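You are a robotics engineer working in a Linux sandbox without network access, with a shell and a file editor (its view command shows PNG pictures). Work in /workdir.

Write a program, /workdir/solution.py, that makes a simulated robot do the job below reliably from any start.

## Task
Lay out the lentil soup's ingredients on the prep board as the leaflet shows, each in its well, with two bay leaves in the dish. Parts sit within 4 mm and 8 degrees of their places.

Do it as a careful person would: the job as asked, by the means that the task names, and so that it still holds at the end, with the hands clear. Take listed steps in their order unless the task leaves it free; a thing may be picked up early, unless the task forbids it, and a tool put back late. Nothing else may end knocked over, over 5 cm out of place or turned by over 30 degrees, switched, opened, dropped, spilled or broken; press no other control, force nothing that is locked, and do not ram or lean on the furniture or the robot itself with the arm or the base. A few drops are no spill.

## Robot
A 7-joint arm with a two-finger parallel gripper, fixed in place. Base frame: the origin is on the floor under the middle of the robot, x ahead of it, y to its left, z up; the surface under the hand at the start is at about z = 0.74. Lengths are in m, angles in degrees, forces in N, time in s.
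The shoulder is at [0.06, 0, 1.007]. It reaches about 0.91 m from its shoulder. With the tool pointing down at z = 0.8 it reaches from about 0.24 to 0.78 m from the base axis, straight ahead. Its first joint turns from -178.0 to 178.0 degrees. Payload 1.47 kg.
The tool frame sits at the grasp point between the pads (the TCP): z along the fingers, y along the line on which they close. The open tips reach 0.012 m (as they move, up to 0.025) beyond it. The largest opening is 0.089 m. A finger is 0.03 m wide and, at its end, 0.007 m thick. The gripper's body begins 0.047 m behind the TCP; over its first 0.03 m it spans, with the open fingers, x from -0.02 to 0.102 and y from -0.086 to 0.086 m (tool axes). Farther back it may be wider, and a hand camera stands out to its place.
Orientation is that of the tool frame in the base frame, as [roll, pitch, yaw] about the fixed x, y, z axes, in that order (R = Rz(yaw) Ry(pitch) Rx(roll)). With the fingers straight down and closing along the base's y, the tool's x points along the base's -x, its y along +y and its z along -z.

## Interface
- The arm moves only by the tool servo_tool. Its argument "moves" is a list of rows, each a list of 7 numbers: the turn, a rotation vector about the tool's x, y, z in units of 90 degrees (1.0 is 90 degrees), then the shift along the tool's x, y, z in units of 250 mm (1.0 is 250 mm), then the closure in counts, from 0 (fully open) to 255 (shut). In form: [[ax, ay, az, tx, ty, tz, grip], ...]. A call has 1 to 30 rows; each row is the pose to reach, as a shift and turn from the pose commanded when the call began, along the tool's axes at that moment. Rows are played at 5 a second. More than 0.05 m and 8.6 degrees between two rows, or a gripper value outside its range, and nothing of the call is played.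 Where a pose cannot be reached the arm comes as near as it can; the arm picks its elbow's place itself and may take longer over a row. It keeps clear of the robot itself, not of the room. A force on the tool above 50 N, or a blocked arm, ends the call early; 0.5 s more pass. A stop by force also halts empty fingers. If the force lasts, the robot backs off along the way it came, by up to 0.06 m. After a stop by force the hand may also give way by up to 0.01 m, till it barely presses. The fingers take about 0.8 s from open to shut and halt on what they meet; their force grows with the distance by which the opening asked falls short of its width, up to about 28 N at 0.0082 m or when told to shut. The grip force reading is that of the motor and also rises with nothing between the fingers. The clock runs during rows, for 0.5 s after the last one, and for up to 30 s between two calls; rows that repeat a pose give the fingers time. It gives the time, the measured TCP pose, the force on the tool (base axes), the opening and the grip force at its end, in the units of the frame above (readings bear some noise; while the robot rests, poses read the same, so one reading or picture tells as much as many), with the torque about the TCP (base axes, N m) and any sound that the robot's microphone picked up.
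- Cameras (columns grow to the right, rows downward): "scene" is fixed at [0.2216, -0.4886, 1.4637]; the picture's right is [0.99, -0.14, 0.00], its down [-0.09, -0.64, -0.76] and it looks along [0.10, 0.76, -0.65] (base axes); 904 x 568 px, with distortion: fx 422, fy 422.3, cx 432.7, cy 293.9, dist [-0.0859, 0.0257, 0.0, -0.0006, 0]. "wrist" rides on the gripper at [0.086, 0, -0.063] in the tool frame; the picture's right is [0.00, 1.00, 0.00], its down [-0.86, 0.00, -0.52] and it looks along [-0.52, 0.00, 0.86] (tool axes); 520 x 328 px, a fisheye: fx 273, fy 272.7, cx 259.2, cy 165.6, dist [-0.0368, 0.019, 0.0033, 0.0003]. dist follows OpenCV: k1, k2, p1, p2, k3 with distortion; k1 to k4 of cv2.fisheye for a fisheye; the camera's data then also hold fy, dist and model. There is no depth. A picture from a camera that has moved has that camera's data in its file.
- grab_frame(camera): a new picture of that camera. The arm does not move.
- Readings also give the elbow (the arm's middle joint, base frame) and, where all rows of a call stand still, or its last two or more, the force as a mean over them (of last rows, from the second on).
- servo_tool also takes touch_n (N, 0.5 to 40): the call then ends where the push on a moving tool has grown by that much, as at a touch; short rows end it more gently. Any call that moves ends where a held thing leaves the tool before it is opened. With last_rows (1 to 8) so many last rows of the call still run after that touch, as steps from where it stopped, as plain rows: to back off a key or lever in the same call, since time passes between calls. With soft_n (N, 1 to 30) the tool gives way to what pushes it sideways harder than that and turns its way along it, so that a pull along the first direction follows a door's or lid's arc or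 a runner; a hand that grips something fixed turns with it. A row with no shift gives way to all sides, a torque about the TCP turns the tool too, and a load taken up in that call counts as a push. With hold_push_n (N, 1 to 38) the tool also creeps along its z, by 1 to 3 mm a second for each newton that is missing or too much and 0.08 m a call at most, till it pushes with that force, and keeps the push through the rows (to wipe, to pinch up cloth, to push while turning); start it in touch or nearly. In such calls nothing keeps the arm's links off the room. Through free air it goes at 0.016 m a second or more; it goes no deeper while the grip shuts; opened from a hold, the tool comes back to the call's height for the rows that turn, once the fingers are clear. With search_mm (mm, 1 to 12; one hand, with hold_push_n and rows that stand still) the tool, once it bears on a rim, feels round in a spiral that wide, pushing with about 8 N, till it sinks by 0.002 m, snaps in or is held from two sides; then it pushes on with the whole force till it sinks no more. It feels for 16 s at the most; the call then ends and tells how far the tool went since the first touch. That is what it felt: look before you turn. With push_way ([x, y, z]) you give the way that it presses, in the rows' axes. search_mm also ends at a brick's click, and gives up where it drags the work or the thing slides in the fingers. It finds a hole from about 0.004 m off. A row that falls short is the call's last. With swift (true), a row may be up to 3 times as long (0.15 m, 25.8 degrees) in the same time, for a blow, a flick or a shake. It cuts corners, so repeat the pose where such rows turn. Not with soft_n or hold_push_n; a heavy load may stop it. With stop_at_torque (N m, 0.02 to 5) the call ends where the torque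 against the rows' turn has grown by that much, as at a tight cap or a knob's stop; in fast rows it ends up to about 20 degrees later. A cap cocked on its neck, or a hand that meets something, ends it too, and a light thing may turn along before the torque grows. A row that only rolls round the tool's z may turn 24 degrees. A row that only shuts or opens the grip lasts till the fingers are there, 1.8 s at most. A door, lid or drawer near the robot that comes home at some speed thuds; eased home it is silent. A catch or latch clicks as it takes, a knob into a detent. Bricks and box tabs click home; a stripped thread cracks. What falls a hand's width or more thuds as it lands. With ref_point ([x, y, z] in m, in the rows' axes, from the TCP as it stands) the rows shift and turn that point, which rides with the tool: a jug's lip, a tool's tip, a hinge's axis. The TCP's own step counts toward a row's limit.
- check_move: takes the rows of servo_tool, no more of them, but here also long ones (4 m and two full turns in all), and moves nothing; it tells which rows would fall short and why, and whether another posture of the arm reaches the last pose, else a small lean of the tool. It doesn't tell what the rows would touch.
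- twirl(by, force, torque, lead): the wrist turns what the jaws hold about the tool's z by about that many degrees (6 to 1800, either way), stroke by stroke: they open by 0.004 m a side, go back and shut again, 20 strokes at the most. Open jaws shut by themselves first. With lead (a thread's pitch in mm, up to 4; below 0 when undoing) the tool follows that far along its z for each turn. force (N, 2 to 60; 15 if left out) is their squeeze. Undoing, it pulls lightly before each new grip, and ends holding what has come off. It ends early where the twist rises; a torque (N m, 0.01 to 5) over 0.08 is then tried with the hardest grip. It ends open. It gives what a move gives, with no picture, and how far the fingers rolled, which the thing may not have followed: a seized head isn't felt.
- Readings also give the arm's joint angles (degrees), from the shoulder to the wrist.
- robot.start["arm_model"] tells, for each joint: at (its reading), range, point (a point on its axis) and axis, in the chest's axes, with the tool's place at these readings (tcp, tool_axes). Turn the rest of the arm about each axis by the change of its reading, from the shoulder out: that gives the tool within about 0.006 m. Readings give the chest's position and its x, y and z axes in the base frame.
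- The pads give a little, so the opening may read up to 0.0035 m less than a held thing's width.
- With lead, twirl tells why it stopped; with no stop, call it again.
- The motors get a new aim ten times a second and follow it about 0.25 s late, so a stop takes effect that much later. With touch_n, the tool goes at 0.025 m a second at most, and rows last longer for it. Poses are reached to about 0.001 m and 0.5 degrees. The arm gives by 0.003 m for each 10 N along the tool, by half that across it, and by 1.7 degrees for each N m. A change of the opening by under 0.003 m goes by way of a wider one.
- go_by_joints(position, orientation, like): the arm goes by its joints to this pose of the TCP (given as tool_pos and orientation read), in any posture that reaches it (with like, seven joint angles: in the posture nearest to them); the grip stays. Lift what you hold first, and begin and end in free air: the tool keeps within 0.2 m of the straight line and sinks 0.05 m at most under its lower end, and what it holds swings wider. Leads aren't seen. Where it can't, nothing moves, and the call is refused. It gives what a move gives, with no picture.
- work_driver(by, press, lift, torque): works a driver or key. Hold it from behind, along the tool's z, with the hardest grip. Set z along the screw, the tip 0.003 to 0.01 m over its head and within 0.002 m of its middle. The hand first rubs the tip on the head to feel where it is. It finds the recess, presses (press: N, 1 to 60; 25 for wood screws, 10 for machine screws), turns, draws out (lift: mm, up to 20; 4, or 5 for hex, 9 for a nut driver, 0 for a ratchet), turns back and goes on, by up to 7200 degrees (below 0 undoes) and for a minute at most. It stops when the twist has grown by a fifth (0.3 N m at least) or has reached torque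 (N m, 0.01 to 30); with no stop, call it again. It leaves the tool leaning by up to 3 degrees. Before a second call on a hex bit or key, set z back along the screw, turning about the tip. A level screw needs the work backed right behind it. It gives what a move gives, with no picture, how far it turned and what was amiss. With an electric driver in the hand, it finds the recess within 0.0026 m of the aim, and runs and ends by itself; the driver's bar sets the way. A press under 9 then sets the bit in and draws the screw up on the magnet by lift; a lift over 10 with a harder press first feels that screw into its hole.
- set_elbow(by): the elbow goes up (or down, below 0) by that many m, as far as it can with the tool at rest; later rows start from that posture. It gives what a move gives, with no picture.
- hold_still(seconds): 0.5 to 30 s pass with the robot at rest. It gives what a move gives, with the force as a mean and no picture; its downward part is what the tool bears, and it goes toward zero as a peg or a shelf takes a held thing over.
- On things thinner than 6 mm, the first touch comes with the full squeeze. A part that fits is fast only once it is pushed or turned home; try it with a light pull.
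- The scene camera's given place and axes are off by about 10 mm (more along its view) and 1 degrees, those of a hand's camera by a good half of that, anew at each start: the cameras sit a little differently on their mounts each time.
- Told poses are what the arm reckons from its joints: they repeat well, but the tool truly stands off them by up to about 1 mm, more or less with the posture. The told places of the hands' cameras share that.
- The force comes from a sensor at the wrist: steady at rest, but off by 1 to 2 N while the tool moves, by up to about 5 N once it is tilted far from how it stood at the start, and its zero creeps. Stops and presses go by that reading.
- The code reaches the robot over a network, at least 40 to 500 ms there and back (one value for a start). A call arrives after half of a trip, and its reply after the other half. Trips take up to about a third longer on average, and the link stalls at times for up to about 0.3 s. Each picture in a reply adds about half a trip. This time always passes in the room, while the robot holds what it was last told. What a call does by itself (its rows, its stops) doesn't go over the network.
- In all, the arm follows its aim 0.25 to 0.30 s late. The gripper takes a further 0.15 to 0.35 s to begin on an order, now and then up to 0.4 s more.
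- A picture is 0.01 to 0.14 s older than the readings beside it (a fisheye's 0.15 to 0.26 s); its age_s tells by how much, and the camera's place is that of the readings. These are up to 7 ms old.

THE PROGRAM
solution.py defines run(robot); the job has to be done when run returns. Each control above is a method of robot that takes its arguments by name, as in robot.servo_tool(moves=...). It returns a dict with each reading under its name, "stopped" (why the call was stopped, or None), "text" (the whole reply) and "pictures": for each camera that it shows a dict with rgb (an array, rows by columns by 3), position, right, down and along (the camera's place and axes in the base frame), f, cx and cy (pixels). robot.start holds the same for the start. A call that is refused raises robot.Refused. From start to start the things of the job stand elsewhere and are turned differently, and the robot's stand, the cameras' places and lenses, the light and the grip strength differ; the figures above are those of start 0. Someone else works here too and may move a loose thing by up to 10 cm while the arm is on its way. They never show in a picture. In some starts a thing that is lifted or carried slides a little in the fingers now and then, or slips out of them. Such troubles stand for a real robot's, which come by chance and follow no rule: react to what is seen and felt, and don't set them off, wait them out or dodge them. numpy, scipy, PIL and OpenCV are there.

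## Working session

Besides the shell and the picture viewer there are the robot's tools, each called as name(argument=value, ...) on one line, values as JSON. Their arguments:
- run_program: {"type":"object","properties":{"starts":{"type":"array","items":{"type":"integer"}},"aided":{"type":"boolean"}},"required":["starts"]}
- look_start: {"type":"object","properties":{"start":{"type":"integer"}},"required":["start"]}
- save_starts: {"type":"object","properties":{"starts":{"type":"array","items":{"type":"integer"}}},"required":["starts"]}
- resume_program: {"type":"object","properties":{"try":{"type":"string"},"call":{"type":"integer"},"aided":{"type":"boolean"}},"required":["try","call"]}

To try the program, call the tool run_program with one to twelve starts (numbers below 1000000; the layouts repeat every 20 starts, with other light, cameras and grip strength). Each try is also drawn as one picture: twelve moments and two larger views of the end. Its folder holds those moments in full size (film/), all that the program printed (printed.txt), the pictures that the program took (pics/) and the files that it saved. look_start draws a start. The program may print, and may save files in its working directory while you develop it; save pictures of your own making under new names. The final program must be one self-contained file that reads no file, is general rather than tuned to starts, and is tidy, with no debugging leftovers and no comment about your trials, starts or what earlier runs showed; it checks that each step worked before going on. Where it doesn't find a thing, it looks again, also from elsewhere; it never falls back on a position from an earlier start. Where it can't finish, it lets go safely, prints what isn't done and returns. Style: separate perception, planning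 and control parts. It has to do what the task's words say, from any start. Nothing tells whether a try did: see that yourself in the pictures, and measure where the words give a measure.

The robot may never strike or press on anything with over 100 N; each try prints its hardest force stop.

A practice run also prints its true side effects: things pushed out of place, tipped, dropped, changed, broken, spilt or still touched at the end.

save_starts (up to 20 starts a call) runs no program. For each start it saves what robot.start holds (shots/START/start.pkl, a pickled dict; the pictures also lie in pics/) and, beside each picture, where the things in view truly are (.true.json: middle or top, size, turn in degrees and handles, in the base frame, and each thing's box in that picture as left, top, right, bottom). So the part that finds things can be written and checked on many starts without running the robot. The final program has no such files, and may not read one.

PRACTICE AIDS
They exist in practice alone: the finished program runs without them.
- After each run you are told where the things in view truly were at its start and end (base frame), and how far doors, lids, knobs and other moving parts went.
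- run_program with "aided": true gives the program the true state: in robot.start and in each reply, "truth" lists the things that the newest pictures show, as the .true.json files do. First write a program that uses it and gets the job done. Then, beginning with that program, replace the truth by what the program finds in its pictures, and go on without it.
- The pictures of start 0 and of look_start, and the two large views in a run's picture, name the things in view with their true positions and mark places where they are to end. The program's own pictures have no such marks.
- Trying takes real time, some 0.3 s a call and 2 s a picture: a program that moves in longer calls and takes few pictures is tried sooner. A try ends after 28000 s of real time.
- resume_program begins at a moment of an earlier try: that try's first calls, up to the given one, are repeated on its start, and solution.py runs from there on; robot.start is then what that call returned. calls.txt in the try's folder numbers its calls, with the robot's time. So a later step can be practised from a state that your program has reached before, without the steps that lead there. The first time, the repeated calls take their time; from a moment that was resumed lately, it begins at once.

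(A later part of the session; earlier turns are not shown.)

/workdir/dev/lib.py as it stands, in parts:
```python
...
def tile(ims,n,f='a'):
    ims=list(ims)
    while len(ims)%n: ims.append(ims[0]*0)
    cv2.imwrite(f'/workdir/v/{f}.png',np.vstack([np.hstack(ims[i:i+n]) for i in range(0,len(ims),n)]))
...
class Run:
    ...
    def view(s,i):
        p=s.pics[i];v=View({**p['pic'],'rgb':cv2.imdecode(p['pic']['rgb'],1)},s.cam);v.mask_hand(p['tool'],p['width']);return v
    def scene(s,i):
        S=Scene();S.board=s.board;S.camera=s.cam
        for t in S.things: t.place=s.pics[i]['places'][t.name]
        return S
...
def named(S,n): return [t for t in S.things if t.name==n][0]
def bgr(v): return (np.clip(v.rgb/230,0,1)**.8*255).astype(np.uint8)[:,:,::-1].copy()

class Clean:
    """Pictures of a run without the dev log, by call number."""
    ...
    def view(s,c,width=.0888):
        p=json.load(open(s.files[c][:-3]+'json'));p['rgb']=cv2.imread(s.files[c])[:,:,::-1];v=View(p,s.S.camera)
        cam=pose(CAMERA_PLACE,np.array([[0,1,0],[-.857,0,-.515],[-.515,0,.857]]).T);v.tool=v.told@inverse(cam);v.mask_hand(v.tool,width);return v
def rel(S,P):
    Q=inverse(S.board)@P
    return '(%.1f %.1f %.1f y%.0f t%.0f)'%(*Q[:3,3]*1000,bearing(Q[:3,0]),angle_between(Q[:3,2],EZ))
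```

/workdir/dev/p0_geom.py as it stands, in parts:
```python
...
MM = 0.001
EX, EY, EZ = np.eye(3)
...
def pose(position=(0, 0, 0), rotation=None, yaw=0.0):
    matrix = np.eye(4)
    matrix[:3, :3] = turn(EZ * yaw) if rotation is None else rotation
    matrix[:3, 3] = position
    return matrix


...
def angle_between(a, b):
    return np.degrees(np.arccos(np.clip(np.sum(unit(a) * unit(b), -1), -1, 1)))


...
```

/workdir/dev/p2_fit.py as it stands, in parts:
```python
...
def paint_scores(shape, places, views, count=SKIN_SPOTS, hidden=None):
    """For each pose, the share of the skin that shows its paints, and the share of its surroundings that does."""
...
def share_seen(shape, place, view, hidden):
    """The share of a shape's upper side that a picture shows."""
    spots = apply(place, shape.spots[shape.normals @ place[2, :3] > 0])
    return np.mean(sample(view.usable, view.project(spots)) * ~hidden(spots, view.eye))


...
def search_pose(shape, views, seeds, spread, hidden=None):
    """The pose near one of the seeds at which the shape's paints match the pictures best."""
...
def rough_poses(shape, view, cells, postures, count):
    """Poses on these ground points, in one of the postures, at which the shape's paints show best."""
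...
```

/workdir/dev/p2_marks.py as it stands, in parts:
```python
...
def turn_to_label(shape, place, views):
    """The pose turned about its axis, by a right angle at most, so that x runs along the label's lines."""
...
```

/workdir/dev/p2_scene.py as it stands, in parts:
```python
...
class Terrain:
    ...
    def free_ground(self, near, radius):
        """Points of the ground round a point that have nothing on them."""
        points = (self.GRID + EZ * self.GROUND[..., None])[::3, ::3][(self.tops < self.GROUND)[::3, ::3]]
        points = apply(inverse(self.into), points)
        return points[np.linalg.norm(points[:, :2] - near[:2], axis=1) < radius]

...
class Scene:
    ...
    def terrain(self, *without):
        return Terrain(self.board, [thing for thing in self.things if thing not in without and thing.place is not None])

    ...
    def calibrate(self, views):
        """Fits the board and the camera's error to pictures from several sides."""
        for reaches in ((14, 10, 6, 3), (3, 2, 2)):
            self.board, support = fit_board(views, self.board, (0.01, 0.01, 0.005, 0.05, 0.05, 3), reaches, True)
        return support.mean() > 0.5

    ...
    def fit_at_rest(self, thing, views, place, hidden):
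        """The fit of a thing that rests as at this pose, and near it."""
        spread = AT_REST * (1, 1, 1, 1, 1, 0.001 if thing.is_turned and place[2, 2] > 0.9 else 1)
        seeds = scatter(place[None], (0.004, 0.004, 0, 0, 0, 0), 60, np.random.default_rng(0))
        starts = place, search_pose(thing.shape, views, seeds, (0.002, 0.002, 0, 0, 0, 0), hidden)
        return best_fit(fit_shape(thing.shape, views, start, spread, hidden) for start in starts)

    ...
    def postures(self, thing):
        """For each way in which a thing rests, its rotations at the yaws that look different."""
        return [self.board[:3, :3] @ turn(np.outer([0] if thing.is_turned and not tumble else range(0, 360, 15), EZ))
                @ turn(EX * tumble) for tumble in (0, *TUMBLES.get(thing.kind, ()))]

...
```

```bash
cd /workdir/runs; grep -E "cumin" 039_start224/log.txt | cut -c1-170; grep -A14 "== cumin" 039_start224/log.txt | cut -c1-170; echo ----; grep -E "dish" 039_start225/log.txt | cut -c1-170;  grep -A8 "== dish" 039_start225/log.txt | cut -c1-170; echo; grep -vE "END|feel|follow|plan|inhand|search|local" 039_start225/log.txt | cut -c1-150 | head -90
```

```text
  26.7     search #4 cumin [0.67, 0.21, 0.06] (244.7 15.1 -1.3 y-0 t0) TRUE(245.3 16.7 -0.3 y0 t0)
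 165.9 == cumin
 172.9     follow #17 cumin 0.70 (245.1 15.3 -0.9 y-0 t0) TRUE(245.3 16.7 -0.3 y0 t0)
 213.7     examine #21 cumin [0.55, 0.55, 0.54] (24.7 82.5 7.1 y-0 t0) TRUE(25.2 83.5 7.7 y0 t0)
 800.5     follow #78 cumin 0.55 (24.6 82.4 7.2 y1 t0) TRUE(25.2 83.5 7.7 y0 t0)
 805.2 END cumin tin [25.2 83.5  7.7] 0 0
 165.9 == cumin
 165.9     plan lean 0/0 roll 2/-19 tip 14.5 spare 0.071 target (25.0 82.0 7.0 y-0 t0) open 40/60
 172.9     follow #17 cumin 0.70 (245.1 15.3 -0.9 y-0 t0) TRUE(245.3 16.7 -0.3 y0 t0)
 172.9     plan lean 0/0 roll 0/-19 tip 14.5 spare 0.071 target (25.0 82.0 7.0 y-0 t0) open 40/60
 178.4     feel short 0.4 F [0.0, 0.4, 0.4] w 0.0597
 178.4     inhand #18 q0.74 [ 0.1  0.2 -0.3] [0. 0. 0.] (245.1 15.5 -0.6 y0 t0) TRUE(245.3 16.7 -0.3 y0 t0)
 180.9     grip 0.0 -> 39.9 20.8 N
 195.6     inhand #19 q0.64 [ 0.1 -0.1  0. ] [0. 0. 0.] (25.0 81.7 32.7 y-0 t0) TRUE(24.5 82.7 33.7 y0 t0)
 202.5     feel short 2.2 F [-0.2, 0.1, 0.6] w 0.0399
 203.9     grip 49.9 -> 49.5 0.1 N
 213.7     examine #21 cumin [0.55, 0.55, 0.54] (24.7 82.5 7.1 y-0 t0) TRUE(25.2 83.5 7.7 y0 t0)
 213.7     sits True [0.6 0.  0.1]
 213.7   done
 213.7 == oregano
 213.7     plan lean 16/16 roll -22/-55 tip 18.0 spare 0.022 target (-50.0 82.0 7.0 y-0 t0) open 40/60
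----
  24.1     search #4 dish [0.27, 0.09, 0.08] (-404.8 -170.4 -5.4 y-0 t0) TRUE(262.3 -98.6 -6.6 y0 t0)
  98.9     search #15 dish []  
 110.7     search #17 dish [0.18, 0.17, 0.15] (405.4 -185.3 -17.5 y0 t0) TRUE(262.3 -98.6 -6.6 y0 t0)
 122.7     examine #19 dish [0.19, 0.08, 0.1] NO (411.4 -154.8 -25.0 y12 t23) TRUE(262.3 -98.6 -6.6 y0 t0)
 145.1     examine #21 dish [0.01, 0.0, 0.01] NO (-414.4 -206.9 -17.4 y22 t0) TRUE(262.3 -98.6 -6.6 y0 t0)
 150.8     search #22 dish [0.27, 0.25, 0.1] (89.1 -167.1 -5.5 y0 t0) TRUE(262.3 -98.6 -6.6 y0 t0)
 158.3     examine #24 dish [0.1, 0.05, 0.05] NO (76.7 -158.2 -30.3 y10 t20) TRUE(262.3 -98.6 -6.6 y0 t0)
 167.0     examine #26 dish [0.2, 0.03, 0.03] NO (-66.6 -161.8 -40.9 y14 t7) TRUE(262.3 -98.6 -6.6 y0 t0)
 176.3     search #28 dish [0.9, 0.24, 0.23] (261.9 -100.6 -5.6 y-0 t0) TRUE(262.3 -98.6 -6.6 y0 t0)
 191.7     examine #30 dish [0.91, 0.9, 0.91] (262.1 -99.9 -5.7 y-2 t0) TRUE(262.3 -98.6 -6.6 y0 t0)
 715.6 == dish
 719.3     follow #85 dish 0.94 (261.7 -99.9 -6.1 y-2 t0) TRUE(262.3 -98.6 -6.6 y0 t0)
 754.2     examine #89 dish [0.84, 0.83, 0.83] (126.8 -70.4 2.0 y17 t0) TRUE(126.5 -69.3 1.6 y2 t0)
 873.5     follow #102 dish 0.71 (127.3 -70.7 2.2 y17 t0) TRUE(126.5 -69.3 1.6 y2 t0)
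 877.9 END herb dish [126.5 -69.3   1.6] 2 0
 715.6 == dish
 715.6     plan lean 18/18 roll -73/-83 tip 16.0 spare 0.252 target (127.0 -70.0 2.5 y0 t0) open 6/26
 719.3     follow #85 dish 0.94 (261.7 -99.9 -6.1 y-2 t0) TRUE(262.3 -98.6 -6.6 y0 t0)
 719.3     plan lean 17/18 roll -73/-83 tip 16.0 spare 0.251 target (127.0 -70.0 2.5 y0 t0) open 6/26
 723.2     residual (np.float64(0.000777668619033746), np.float64(0.22765481761157336))
 726.2     feel short 0.6 F [0.2, 0.0, 0.3] w 0.0256
 726.2     inhand #86 q0.60 [-0.2  0.2  0.3] [ 0. -0.  0.] (261.8 -100.1 -5.9 y-2 t1) TRUE(262.3 -98.6 -6.6 y0 t0)
 727.8     grip 0.0 -> 6.1 27.4 N
 737.4     inhand #87 q0.58 [-0.3  0.7  1.5] [-0. -0.  0.] (126.8 -70.1 26.7 y-0 t0) TRUE(126.5 -70.8 27.6 y2 t0)

   0.0     SWING from [57.5, 4.4, 1.5, 92.8, -0.2, 82.9, -120.9]
   5.4     swung [26.4, -9.7, -1.2, 141.0, 28.3, 21.9, -44.8]
  14.8 board [0.532  0.2235 0.7725] -45.0 cam [-6.35  5.67  3.67 -0.64 -0.06 -0.12] [56.49121  57.046875 57.5     ] True
  24.1 board [0.532  0.2236 0.7722] -45.17 cam [-5.97  5.42  3.95 -0.66 -0.15  0.03] [56.49121  57.046875 57.5     ] True
  68.5     examine #8 oregano [0.2, 0.2, 0.2] NO (394.2 28.2 -1.1 y0 t1) TRUE(376.0 -28.3 -1.5 y-5 t0)
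  75.7     examine #10 oregano [0.02, 0.0, 0.01] NO (405.1 31.6 3.8 y60 t152) TRUE(376.0 -28.3 -1.5 y-5 t0)
  98.9     examine #15 oregano [0.61, 0.61, 0.61] (376.5 -29.0 -1.0 y-6 t0) TRUE(376.0 -28.3 -1.5 y-5 t0)
 122.7     examine #19 dish [0.19, 0.08, 0.1] NO (411.4 -154.8 -25.0 y12 t23) TRUE(262.3 -98.6 -6.6 y0 t0)
 137.2     SWING from [-47.7, -13.7, 63.9, 113.3, 12.8, 73.2, -7.7]
 140.6     swung [19.7, -5.9, 2.2, 114.4, 0.3, 71.4, 2.2]
 145.1     examine #21 dish [0.01, 0.0, 0.01] NO (-414.4 -206.9 -17.4 y22 t0) TRUE(262.3 -98.6 -6.6 y0 t0)
 158.3     examine #24 dish [0.1, 0.05, 0.05] NO (76.7 -158.2 -30.3 y10 t20) TRUE(262.3 -98.6 -6.6 y0 t0)
 167.0     examine #26 dish [0.2, 0.03, 0.03] NO (-66.6 -161.8 -40.9 y14 t7) TRUE(262.3 -98.6 -6.6 y0 t0)
 181.2     SWING from [71.5, -8.5, -46.5, 114.1, -6.6, 72.0, 7.6]
 184.2     swung [22.5, -5.9, -0.4, 114.3, -0.2, 71.4, 2.7]
 191.7     examine #30 dish [0.91, 0.9, 0.91] (262.1 -99.9 -5.7 y-2 t0) TRUE(262.3 -98.6 -6.6 y0 t0)
 199.0     examine #32 rack [0.57, 0.55, 0.54] (385.3 -114.8 -7.6 y-180 t0) 
 199.0     rack #32 first leaf (369.4 -114.6 14.1 y-13 t78)TRUE(369.9 -113.9 14.3 y-5 t78)
 199.0     rack #32 second leaf (409.4 -114.7 14.0 y-12 t77)TRUE(409.5 -113.7 14.3 y-5 t78)
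 199.0 == jar
 210.1     grip 0.0 -> 55.4 28.1 N
 236.7     grip 65.4 -> 65.9 0.1 N
 246.2     examine #37 jar [0.73, 0.72, 0.74] (-134.6 82.0 30.3 y-0 t0) TRUE(-135.6 82.6 31.1 y0 t0)
 246.2     sits True [0.8 0.5 0.3]
 246.2   done
 246.2 == coriander
 261.4     grip 0.0 -> 40.0 27.5 N
 283.7     grip 50.0 -> 49.7 0.1 N
 293.5     examine #42 coriander [0.56, 0.51, 0.56] (100.5 83.2 7.0 y-1 t0) TRUE(100.6 83.3 6.9 y-1 t0)
 293.5     sits True [1.3 0.9 0.3]
 293.5   done
 293.5 == cumin
 312.2     grip 0.0 -> 40.0 27.5 N
 333.6     grip 50.0 -> 49.7 0.1 N
 342.7     examine #47 cumin [0.55, 0.54, 0.54] (24.9 82.1 7.2 y-0 t0) TRUE(24.9 82.4 7.0 y-2 t0)
 342.7     sits True [0.2 0.  0.2]
 342.7   done
 342.7 == oregano
 357.1     grip 0.0 -> 39.6 28.1 N
 388.9     grip 49.6 -> 49.3 0.0 N
 398.8     examine #52 oregano [0.6, 0.59, 0.58] (-49.3 82.3 7.3 y-1 t0) TRUE(-49.3 82.9 7.0 y-1 t0)
 398.8     sits True [0.8 1.  0.3]
 398.8   done
 398.8 == tomato
 415.1     grip 47.2 -> 49.7 5.6 N
 436.6     grip 61.3 -> 61.6 0.1 N
 445.7     examine #57 tomato [0.67, 0.68, 0.7] (-59.1 2.0 9.1 y-12 t0) TRUE(-59.7 2.9 9.9 y0 t0)
 445.7     sits True [3.5 0.  0.1]
 445.7   done
 445.7 == onion
 461.2     grip 46.2 -> 49.3 6.9 N
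 484.4     grip 59.3 -> 59.0 0.1 N
 494.2     examine #62 onion [0.73, 0.75, 0.75] (-134.4 0.2 9.1 y-0 t0) TRUE(-134.6 1.3 9.4 y0 t0)
 494.2     sits True [0.7 0.  0.1]
 494.2   done
 494.2 == first potato
 508.2     residual (np.float64(0.0008425817397719912), np.float64(0.3293680316249354))
 509.8     grip 38.5 -> 42.8 15.6 N
 537.3     grip 52.8 -> 53.3 0.0 N
 546.4     examine #67 first potato [0.69] (9.0 5.9 7.3 y-2 t1) TRUE(8.9 6.7 7.8 y-2 t5)
 546.4     sits True [1.  2.2 0.7]
 546.4   done
 546.4 == second potato
 561.4     grip 38.5 -> 42.5 13.5 N
 585.5     residual (np.float64(0.0007357649070271554), np.float64(0.28822623343508424))
 589.9     grip 52.5 -> 52.9 0.0 N
 599.0     examine #72 second potato [0.78] (77.9 15.1 6.8 y-1 t1) TRUE(77.5 16.1 7.8 y-2 t5)
 599.0     sits True [1.1 1.2 0.8]
 599.0   done
 599.0 == squash
 614.8     grip 35.2 -> 37.4 7.1 N
 640.2     residual (np.float64(0.0007399777732439284), np.float64(0.2932675950336352))
 645.1     grip 47.4 -> 46.8 0.1 N
 654.4     examine #77 squash [0.54, 0.55, 0.55] (27.0 -83.3 7.0 y-1 t1) TRUE(26.8 -81.6 7.6 y0 t0)
 654.4     sits True [1.6 0.8 0.8]
 654.4   done
 654.4 == sausage
 665.1     residual (np.float64(0.0007377089820013015), np.float64(0.3410568869100567))
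 672.7     grip 25.2 -> 27.4 7.3 N
 697.0     grip 29.4 -> 34.9 0.1 N
 706.5     examine #82 sausage [0.76, 0.75, 0.76] (-99.8 -79.3 1.6 y-0 t0) TRUE(-99.7 -78.5 1.7 y0 t0)
 715.6     roll 0.0 (-100.1 -79.4 1.5 y0 t0) TRUE(-99.7 -78.5 1.7 y0 t0)
 715.6     sits True [0.8 0.  0.1]
 715.6   done
 715.6 == dish
 723.2     residual (np.float64(0.000777668619033746), np.float64(0.22765481761157336))
 727.8     grip 0.0 -> 6.1 27.4 N
 744.9     grip 16.1 -> 15.8 0.1 N
 754.2     examine #89 dish [0.84, 0.83, 0.83] (126.8 -70.4 2.0 y17 t0) TRUE(126.5 -69.3 1.6 y2 t0)
 754.2     sits True [0.6 0.  0.3]
```

```bash
cd /workdir/runs/038_start224; python3 - <<'EOF'
from PIL import Image, ImageDraw
import glob
fs=sorted(glob.glob('pics/*wrist.png'))
print(len(fs))
sel=fs[1:25]
W=Image.new('RGB',(390*4,246*6))
for i,f in enumerate(sel):
    im=Image.open(f).resize((390,246)); ImageDraw.Draw(im).text((3,3),f[5:8],fill='yellow'); W.paste(im,(390*(i%4),246*(i//4)))
W.save('/workdir/v/d224.png')
EOF
```

```text
79
```

View /workdir/v/d224.png

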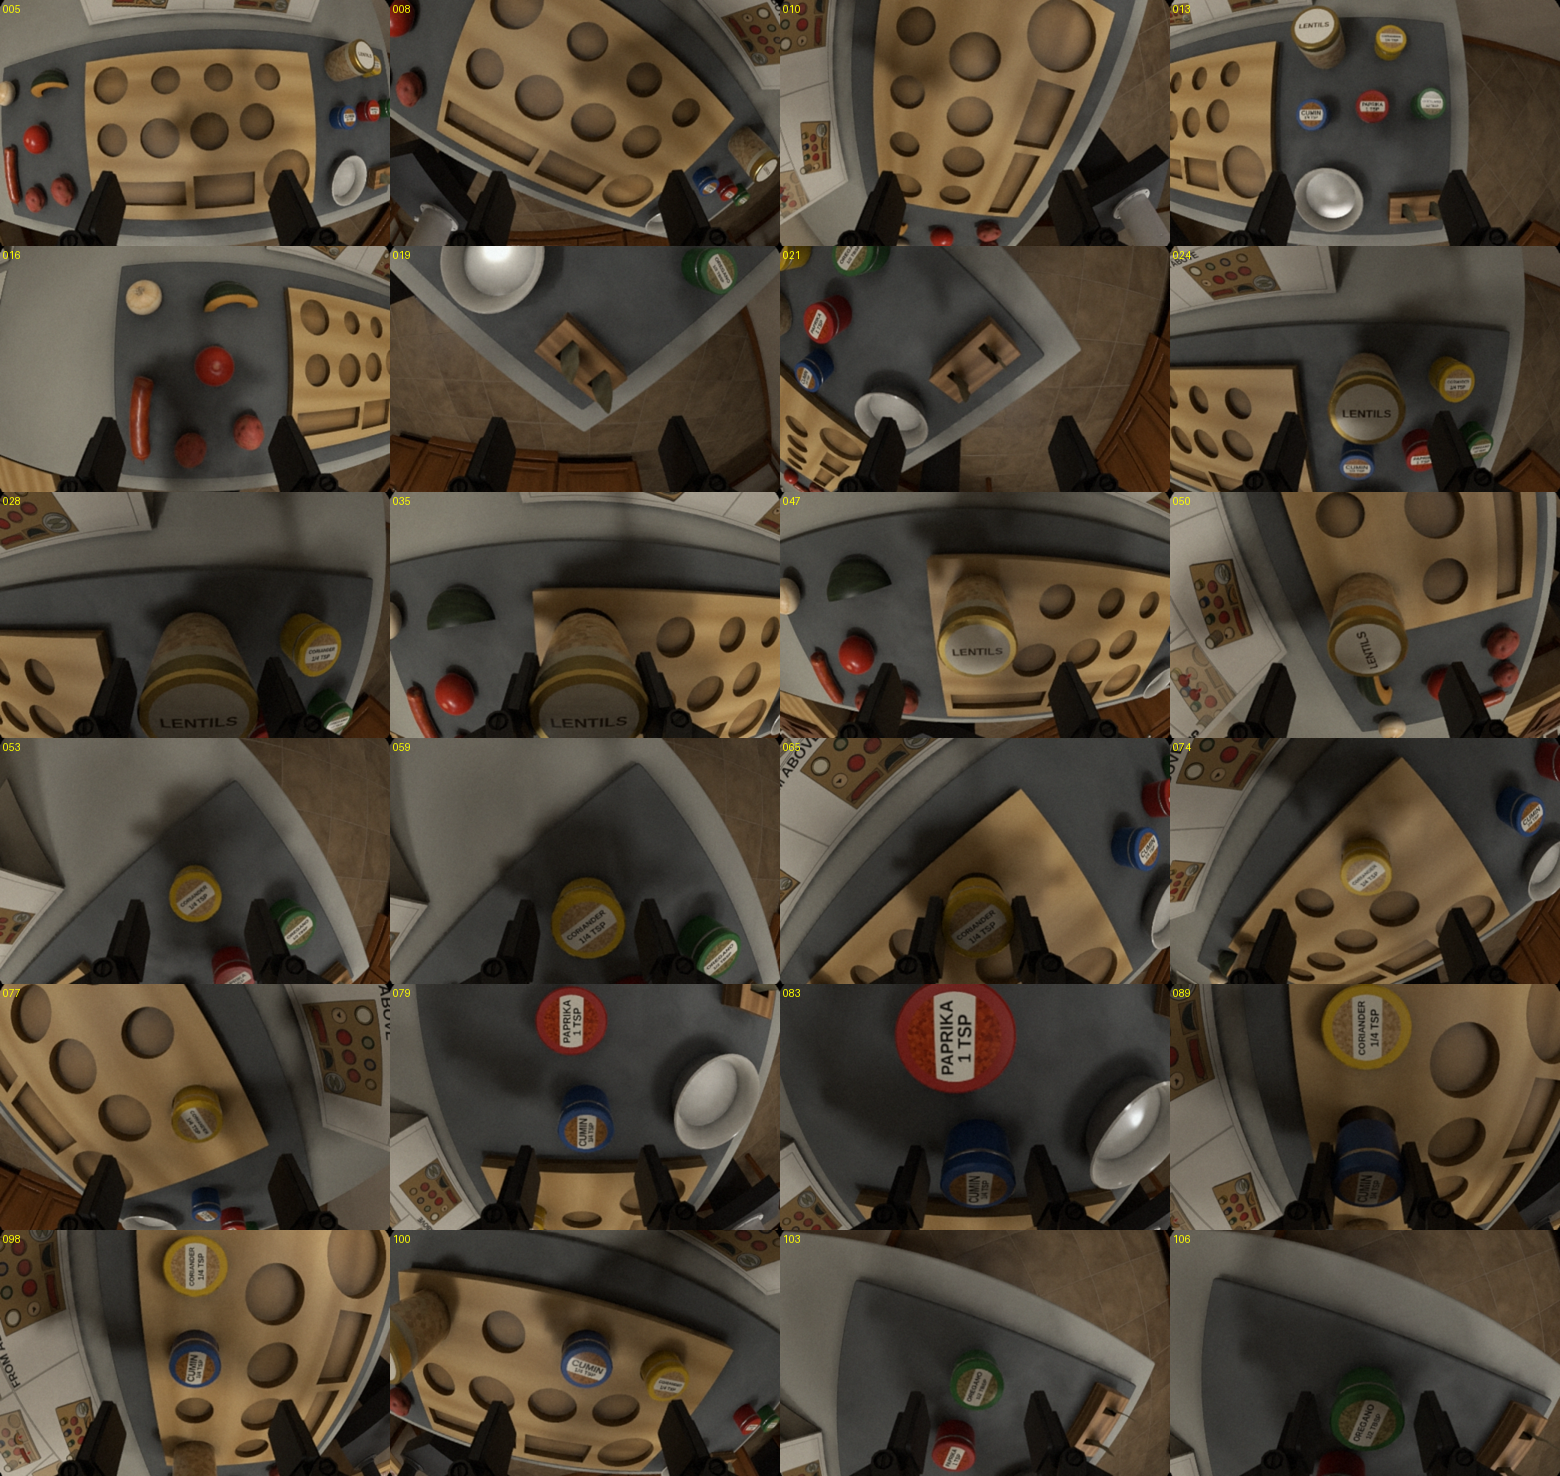

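```bash
cd /workdir/runs; grep -A14 "== tomato" 039_start225/log.txt | cut -c1-170; grep -h "examine.*tomato.*TRUE(-[56]" 01[3-9]*/log.txt 02*/log.txt 03*/log.txt | sed -E 's/.*\] \(([^ ]+) ([^ ]+) .*TRUE\(([^ ]+) ([^ ]+) .*/\1 \2 \3 \4/' | grep -v examine | awk '{printf "%.1f/%.1f\n", sqrt(($3+62)^2+$4^2), sqrt(($1+62)^2+$2^2)}' | sort -n | tr '\n' ' '; cd ../dev; cat > t51.py <<'EOF'
from lib import *
c=Clean('038_start224');S=c.S
calls=sorted(c.files);print([(k,c.files[k][-13:-10]) for k in calls][:26])
S.calibrate([c.view(k) for k in calls[1:6]])
t=named(S,'cumin')
byname={c.files[k][-13:-10]:k for k in calls}
for ns,at in ((['013'],(245,15,-1)),(['079'],(245,15,-1)),(['098'],(25,82,7)),(['100'],(25,82,7)),(['098','100'],(25,82,7))):
    vs=[c.view(byname[n],.06 if n=='079' else .0888) for n in ns];P=S.board@pose(np.array(at)*MM)
    f=S.fit_at_rest(t,vs,P,S.terrain(t).hidden);Q=turn_to_label(t.shape,f.place,vs)
    print(ns,'%.2f'%f.quality,rel(S,Q),[round(angle_between(EZ,v.eye-Q[:3,3])) for v in vs], Q is f.place)
EOF
python3 t51.py
```

```text
 398.8 == tomato
 398.8     plan lean 0/0 roll -88/-64 tip 13.0 spare 0.212 target (-62.0 0.0 9.5 y0 t0) open 52/72
 406.4     follow #53 tomato 0.72 (-294.6 5.2 1.3 y-0 t0) TRUE(-295.2 5.8 2.1 y0 t0)
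 406.4     plan lean 0/0 roll -88/-64 tip 13.0 spare 0.211 target (-62.0 0.0 9.5 y0 t0) open 52/72
 413.5     feel short 0.6 F [0.0, 0.2, 0.2] w 0.072
 413.5     inhand #54 q0.61 [ 0.1 -0.1  0.1] [-0.  0. -0.] (-294.8 4.8 1.5 y0 t0) TRUE(-295.2 5.8 2.1 y0 t0)
 415.1     grip 47.2 -> 49.7 5.6 N
 429.2     inhand #55 q0.52 [-1.5  0.4  6.4] [-0.  0.  0.] (-63.3 -0.6 29.0 y0 t0) TRUE(-61.8 0.8 34.9 y0 t0)
 435.4     feel short 0.8 F [0.2, 0.0, -0.3] w 0.0493
 436.6     grip 61.3 -> 61.6 0.1 N
 445.7     examine #57 tomato [0.67, 0.68, 0.7] (-59.1 2.0 9.1 y-12 t0) TRUE(-59.7 2.9 9.9 y0 t0)
 445.7     sits True [3.5 0.  0.1]
 445.7   done
 445.7 == onion
 445.7     plan lean 8/8 roll 57/59 tip 15.1 spare 0.115 target (-135.0 -0.0 9.5 y0 t0) open 50/70
0.2/0.3 0.2/0.8 0.3/0.4 0.3/0.6 0.3/0.7 0.3/0.8 0.4/0.5 0.4/0.6 0.5/0.2 0.5/0.3 0.5/0.4 0.5/0.4 0.5/0.7 0.6/0.3 0.6/0.4 0.6/0.7 0.6/0.9 0.7/0.2 0.7/0.2 0.7/0.4 0.7/0.4 0.7/0.6 0.8/0.9 0.9/0.5 1.1/0.7 1.2/0.2 1.2/0.5 1.3/0.9 1.3/1.2 1.3/1.9 1.4/0.6 1.4/0.9 1.4/1.6 1.5/1.4 1.6/0.6 1.6/1.1 1.6/1.7 1.6/2.6 1.7/0.8 1.7/0.9 1.7/1.2 1.8/0.9 1.8/1.1 1.8/1.1 1.9/1.1 2.0/1.1 2.0/1.3 2.1/0.4 2.1/1.1 2.1/1.7 2.1/1.9 2.3/1.1 2.5/1.5 2.6/1.4 2.7/1.1 2.7/3.6 3.1/2.7 3.1/2.7 3.1/3.2 3.1/3.2 3.1/3.5 3.1/4.7 3.1/5.0 3.7/3.5 3.8/3.4 3.9/3.4 4.3/4.0 4.6/5.9 4.7/4.1 4.7/5.0 5.2/4.9 5.4/5.3 5.6/5.6 6.0/5.3 6.4/4.9 6.7/6.4 7.6/7.0 8.0/7.4 [(1, '001'), (4, '005'), (6, '008'), (8, '010'), (10, '013'), (12, '016'), (14, '019'), (16, '021'), (18, '024'), (21, '028'), (26, '035'), (36, '047'), (38, '050'), (40, '053'), (45, '059'), (50, '065'), (58, '074'), (60, '077'), (62, '079'), (65, '083'), (70, '089'), (78, '098'), (80, '100'), (82, '103'), (85, '106'), (91, '113')]
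['013'] 0.68 (244.8 15.1 -1.2 y1 t0) [14] False
['079'] 0.75 (245.1 15.2 -0.9 y1 t0) [34] False
['098'] 0.48 (25.4 81.8 7.0 y-6 t0) [31] False
['100'] 0.53 (25.1 82.1 7.3 y-6 t0) [32] False
['098', '100'] 0.53 (25.2 81.8 6.9 y-6 t0) [31, 32] False
```

```bash
cd /workdir/dev; cat p2_fit.py | sed -n 1,217p | grep -n -A32 "def rough_poses"; grep -n -A22 "def likeness" p2_view.py; grep -n -B2 -A22 "def paint_scores" p2_fit.py; python3 - <<'EOF'
from lib import *
r=Run('039_start225')
tile([bgr(r.view(i)) for i in (3,4,15,16,17,22,27,28,30)],3,'d225')
EOF
```

```text
201:def rough_poses(shape, view, cells, postures, count):
202-    """Poses on these ground points, in one of the postures, at which the shape's paints show best."""
203-    lifts = -np.min(postures[:, 2] @ shape.spots.T, axis=1)
204-    like = ndimage.maximum_filter(cv2.blur(view.likeness(*shape.paints) * view.usable, (5, 5)), 21)
205-    shown = sample(like, view.project(cells + EZ * np.median(lifts)))
206-    cell, posture = np.nonzero(np.tile(shown > 0.5, (len(postures), 1)).T)
207-    chosen = np.random.default_rng(0).permutation(len(cell))[:15000]
208-    places = np.tile(np.eye(4), (len(chosen), 1, 1))
209-    places[:, :3, :3] = postures[posture[chosen]]
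210-    places[:, :3, 3] = cells[cell[chosen]] + np.outer(lifts[posture[chosen]], EZ)
211-    own, beside = paint_scores(shape, places, [view], 100)
212-    places, groups = places[np.argsort(beside - own)], []
213-    while len(places) and len(groups) < count:
214-        near = np.linalg.norm(places[:, :3, 3] - places[0, :3, 3], axis=1) < 0.03
215-        groups.append(places[near][:150])
216-        places = places[~near]
217-    return groups
48:    def likeness(self, *paints):
49-        """How much each pixel looks like one of these paints, from 0 to 1."""
50-        if paints not in self.maps and len(paints) > 1:
51-            self.maps[paints] = np.max([self.likeness(paint) for paint in paints], axis=0)
52-        elif paints not in self.maps:
53-            hue, saturation, lightness = (np.maximum(np.maximum(low - value, value - high), 0)
54-                                          for value, (low, high) in zip(self.colours, PAINTS[paints[0]]))
55-            off = (np.radians(hue) * self.colours[1]) ** 2 + saturation ** 2 + (lightness / 5) ** 2
56-            self.maps[paints] = 1 / (1 + (off / 0.035 ** 2) ** 2)
57-        return self.maps[paints]
58-
59-    def project(self, points, change=0.0):
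60-        """The pixels of points of the base frame; far outside for points that the lens can't see."""
61-        q = apply(inverse(self.told @ nudge(self.camera.error + change)), points)
62-        radius = np.maximum(np.hypot(q[..., 0], q[..., 1]), 1e-9)
63-        angle, k = np.arctan2(radius, q[..., 2]), self.dist
64-        if self.fisheye:
65-            bent = angle * np.polyval([k[3], k[2], k[1], k[0], 1], angle ** 2)
66-        else:
67-            bent = np.tan(angle) * np.polyval([k[4], k[1], k[0], 1], np.tan(angle) ** 2)
68-        bent = np.where(angle < (1.3 if self.fisheye else 1.0), bent, 20)
69-        return q[..., :2] * (bent / radius)[..., None] * self.focal + self.middle
70-
128-
129-
130:def paint_scores(shape, places, views, count=SKIN_SPOTS, hidden=None):
131-    """For each pose, the share of the skin that shows its paints, and the share of its surroundings that does."""
132-    if len(places) > BATCH:
133-        return np.hstack([paint_scores(shape, places[first:first + BATCH], views, count, hidden)
134-                          for first in range(0, len(places), BATCH)])
135-    spots, corners = carried(places, shape.spots[:count]), carried(places, shape.corners)
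136-    normals = shape.normals[:count] @ places[:, :3, :3].transpose(0, 2, 1)
137-    paints, ways, sums = shape.spot_paints[:count], ring(12)[:, :2], np.zeros((4, len(places)))
138-    for view in views:
139-        pixels = view.project(spots)
140-        like = np.full(pixels.shape[:2], 0.6)
141-        for paint in shape.paints:
142-            like[:, paints == paint] = sample(view.likeness(paint), pixels[:, paints == paint])
143-        weights = np.maximum(np.sum(normals * unit(view.eye - spots), -1), 0) * sample(view.usable, pixels)
144-        if hidden:
145-            weights *= ~hidden(spots, view.eye)
146-        pixels = view.project(corners)
147-        rim = np.take_along_axis(pixels, (pixels @ ways.T).argmax(1)[..., None], 1) + 4.5 * ways
148-        rim = np.hstack([rim, (rim + np.roll(rim, 1, 1)) / 2])
149-        seen = sample(view.usable, rim)
150-        beside = seen * sample(view.likeness(*shape.paints), rim)
151-        sums += [np.sum(weights * like, 1), weights.sum(1), beside.sum(1), seen.sum(1)]
152-    return sums[0] / (sums[1] + 0.01 * count), sums[2] / (sums[3] + 1)
```

View /workdir/v/d225.png

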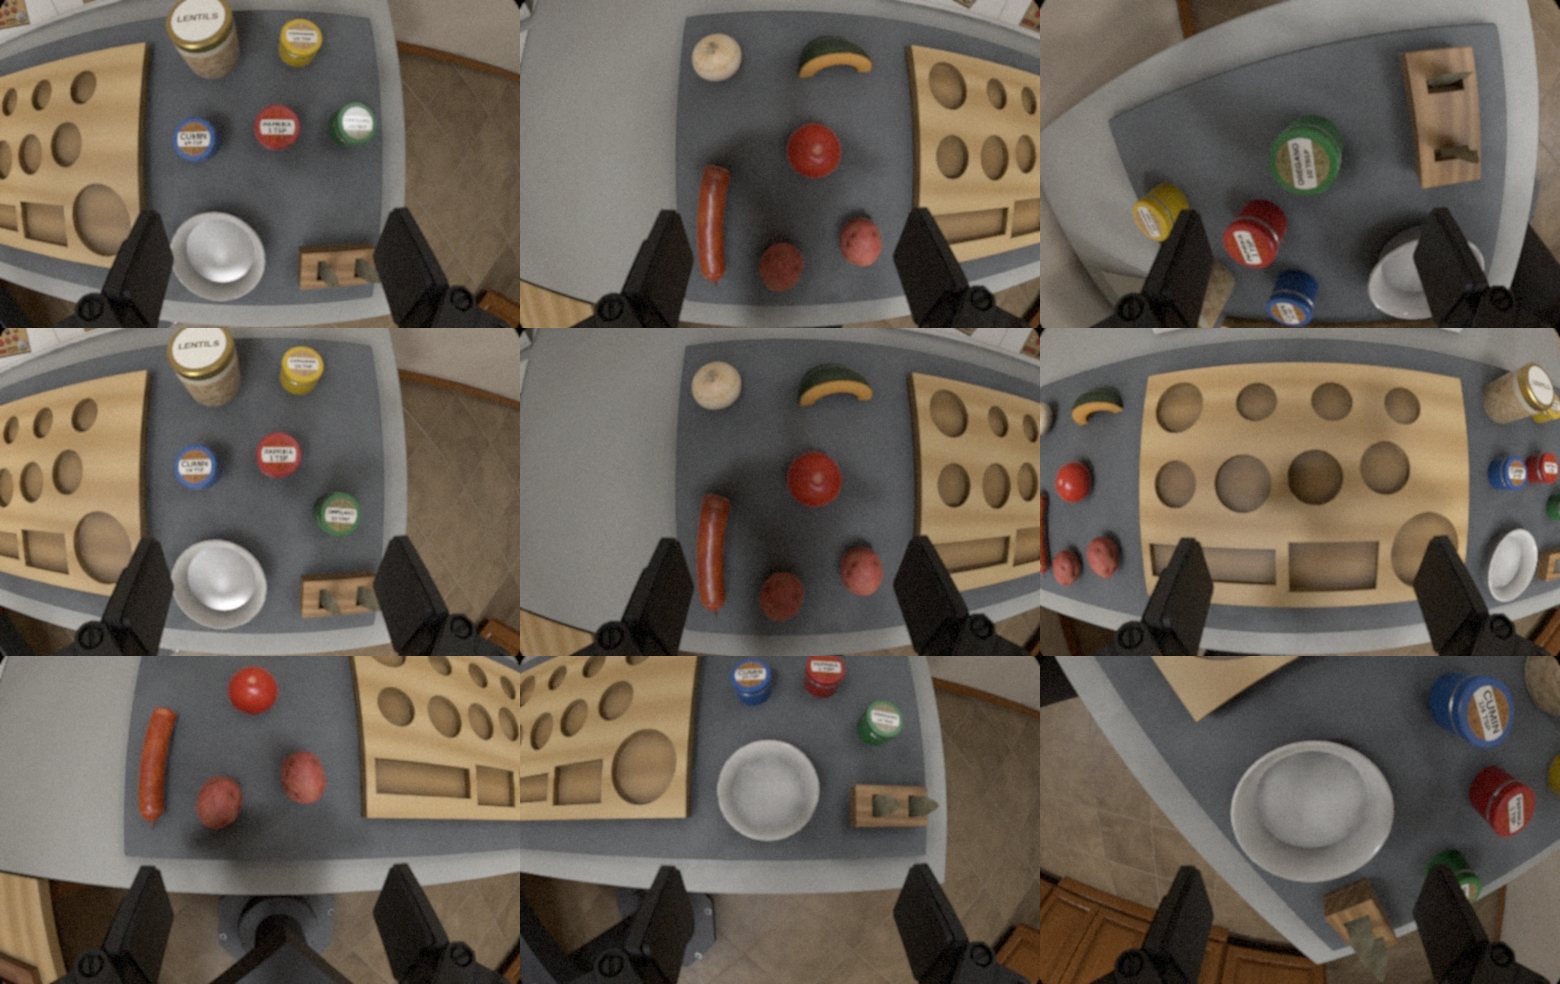

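```bash
cd /workdir/dev; cat > t52.py <<'EOF'
from lib import *
for n in sys.argv[1:]:
  r=Run(n)
  for i in (3,16):
    if i>3 and n!='039_start225': continue
    S=r.scene(i);t=named(S,'dish');v=r.view(i);T=S.terrain(t)
    cells=T.free_ground(v.eye,.24);rot=S.postures(t)[0]
    print(n,i,'true',np.round(paint_scores(t.shape,(S.board@pose([.262,-.1,-.0055]))[None],[v],100),2).ravel())
    for seeds in rough_poses(t.shape,v,cells,rot,6):
        P=search_pose(t.shape,[v],seeds,(0.004,0.004,0,0,0,0));f=S.fit_at_rest(t,[v],P,T.hidden)
        print('   ',rel(S,seeds[0]),np.round(paint_scores(t.shape,seeds[:1],[v],100),2).ravel(),'%.2f'%f.quality,rel(S,f.place),'%.2f'%share_seen(t.shape,f.place,v,T.hidden))
EOF
python3 t52.py 039_start225 039_start224; grep -h "search #[0-9]* dish" ../runs/0[123]*/log.txt | grep -E "#[2-5] " | sed -E 's/.*\[([^]]*)\].*/\1/' | sort | head -12
```

```text
039_start225 3 true [0.97 0.44]
    (412.0 -186.0 -17.4 y0 t0) [0.93 0.34] 0.32 (413.3 -186.3 -17.4 y0 t0) 0.55
    (418.0 144.0 -5.4 y0 t0) [0.74 0.24] 0.10 (416.7 140.7 -5.4 y-0 t0) 0.93
    (220.0 150.0 -5.4 y0 t0) [0.69 0.2 ] 0.28 (224.8 156.6 -5.4 y-0 t0) 0.75
    (262.0 -96.0 -5.4 y0 t0) [0.93 0.47] 0.94 (261.6 -100.1 -5.1 y0 t0) 0.99
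    (154.0 174.0 -17.4 y0 t0) [0.73 0.3 ] 0.41 (156.3 173.8 -17.4 y0 t0) 0.52
    (424.0 24.0 -5.4 y0 t0) [0.68 0.25] 0.07 (425.8 28.3 -5.4 y-0 t0) 1.00
039_start225 16 true [0.97 0.54]
    (418.0 -186.0 -17.4 y0 t0) [0.95 0.38] 0.31 (405.4 -185.3 -17.5 y0 t0) 0.56
    (316.0 180.0 -17.4 y0 t0) [0.6  0.12] 0.15 (318.1 185.8 -17.4 y-0 t0) 0.36
    (418.0 144.0 -5.4 y0 t0) [0.87 0.39] 0.17 (415.5 139.6 -5.5 y-0 t0) 0.93
    (160.0 168.0 -5.4 y0 t0) [0.88 0.41] 0.43 (162.3 167.0 -5.5 y0 t0) 0.75
    (220.0 144.0 -5.4 y0 t0) [0.7  0.26] 0.14 (219.2 148.5 -5.4 y0 t0) 0.38
    (424.0 -30.0 -5.4 y0 t0) [0.63 0.21] 0.10 (405.8 -36.1 -5.5 y0 t0) 0.71
039_start224 3 true [0.93 0.21]
    (262.0 -96.0 -5.4 y-0 t0) [0.91 0.26] 0.91 (261.3 -99.8 -5.3 y-0 t0) 0.99
    (424.0 162.0 -5.4 y-0 t0) [0.74 0.27] 0.06 (418.3 178.7 -17.5 y0 t0) 0.55
    (424.0 24.0 -5.4 y-0 t0) [0.6  0.16] 0.04 (429.7 33.5 -5.4 y0 t0) 1.00
    (220.0 150.0 -5.4 y-0 t0) [0.66 0.23] 0.20 (228.9 158.2 -5.4 y0 t0) 0.89
    (160.0 180.0 -17.4 y-0 t0) [0.69 0.3 ] 0.16 (164.9 195.9 -17.4 y0 t0) 0.44
    (394.0 -180.0 -17.4 y-0 t0) [0.53 0.15] 0.15 (392.9 -184.7 -17.4 y0 t0) 0.51


0.15, 0.1, 0.07
0.16, 0.11, 0.09
0.27, 0.09, 0.08
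0.78, 0.14, 0.11
0.79, 0.12, 0.11
0.79, 0.16, 0.07
0.79, 0.19, 0.08
0.8, 0.11, 0.07
0.82, 0.16, 0.16
0.82, 0.17, 0.13
```

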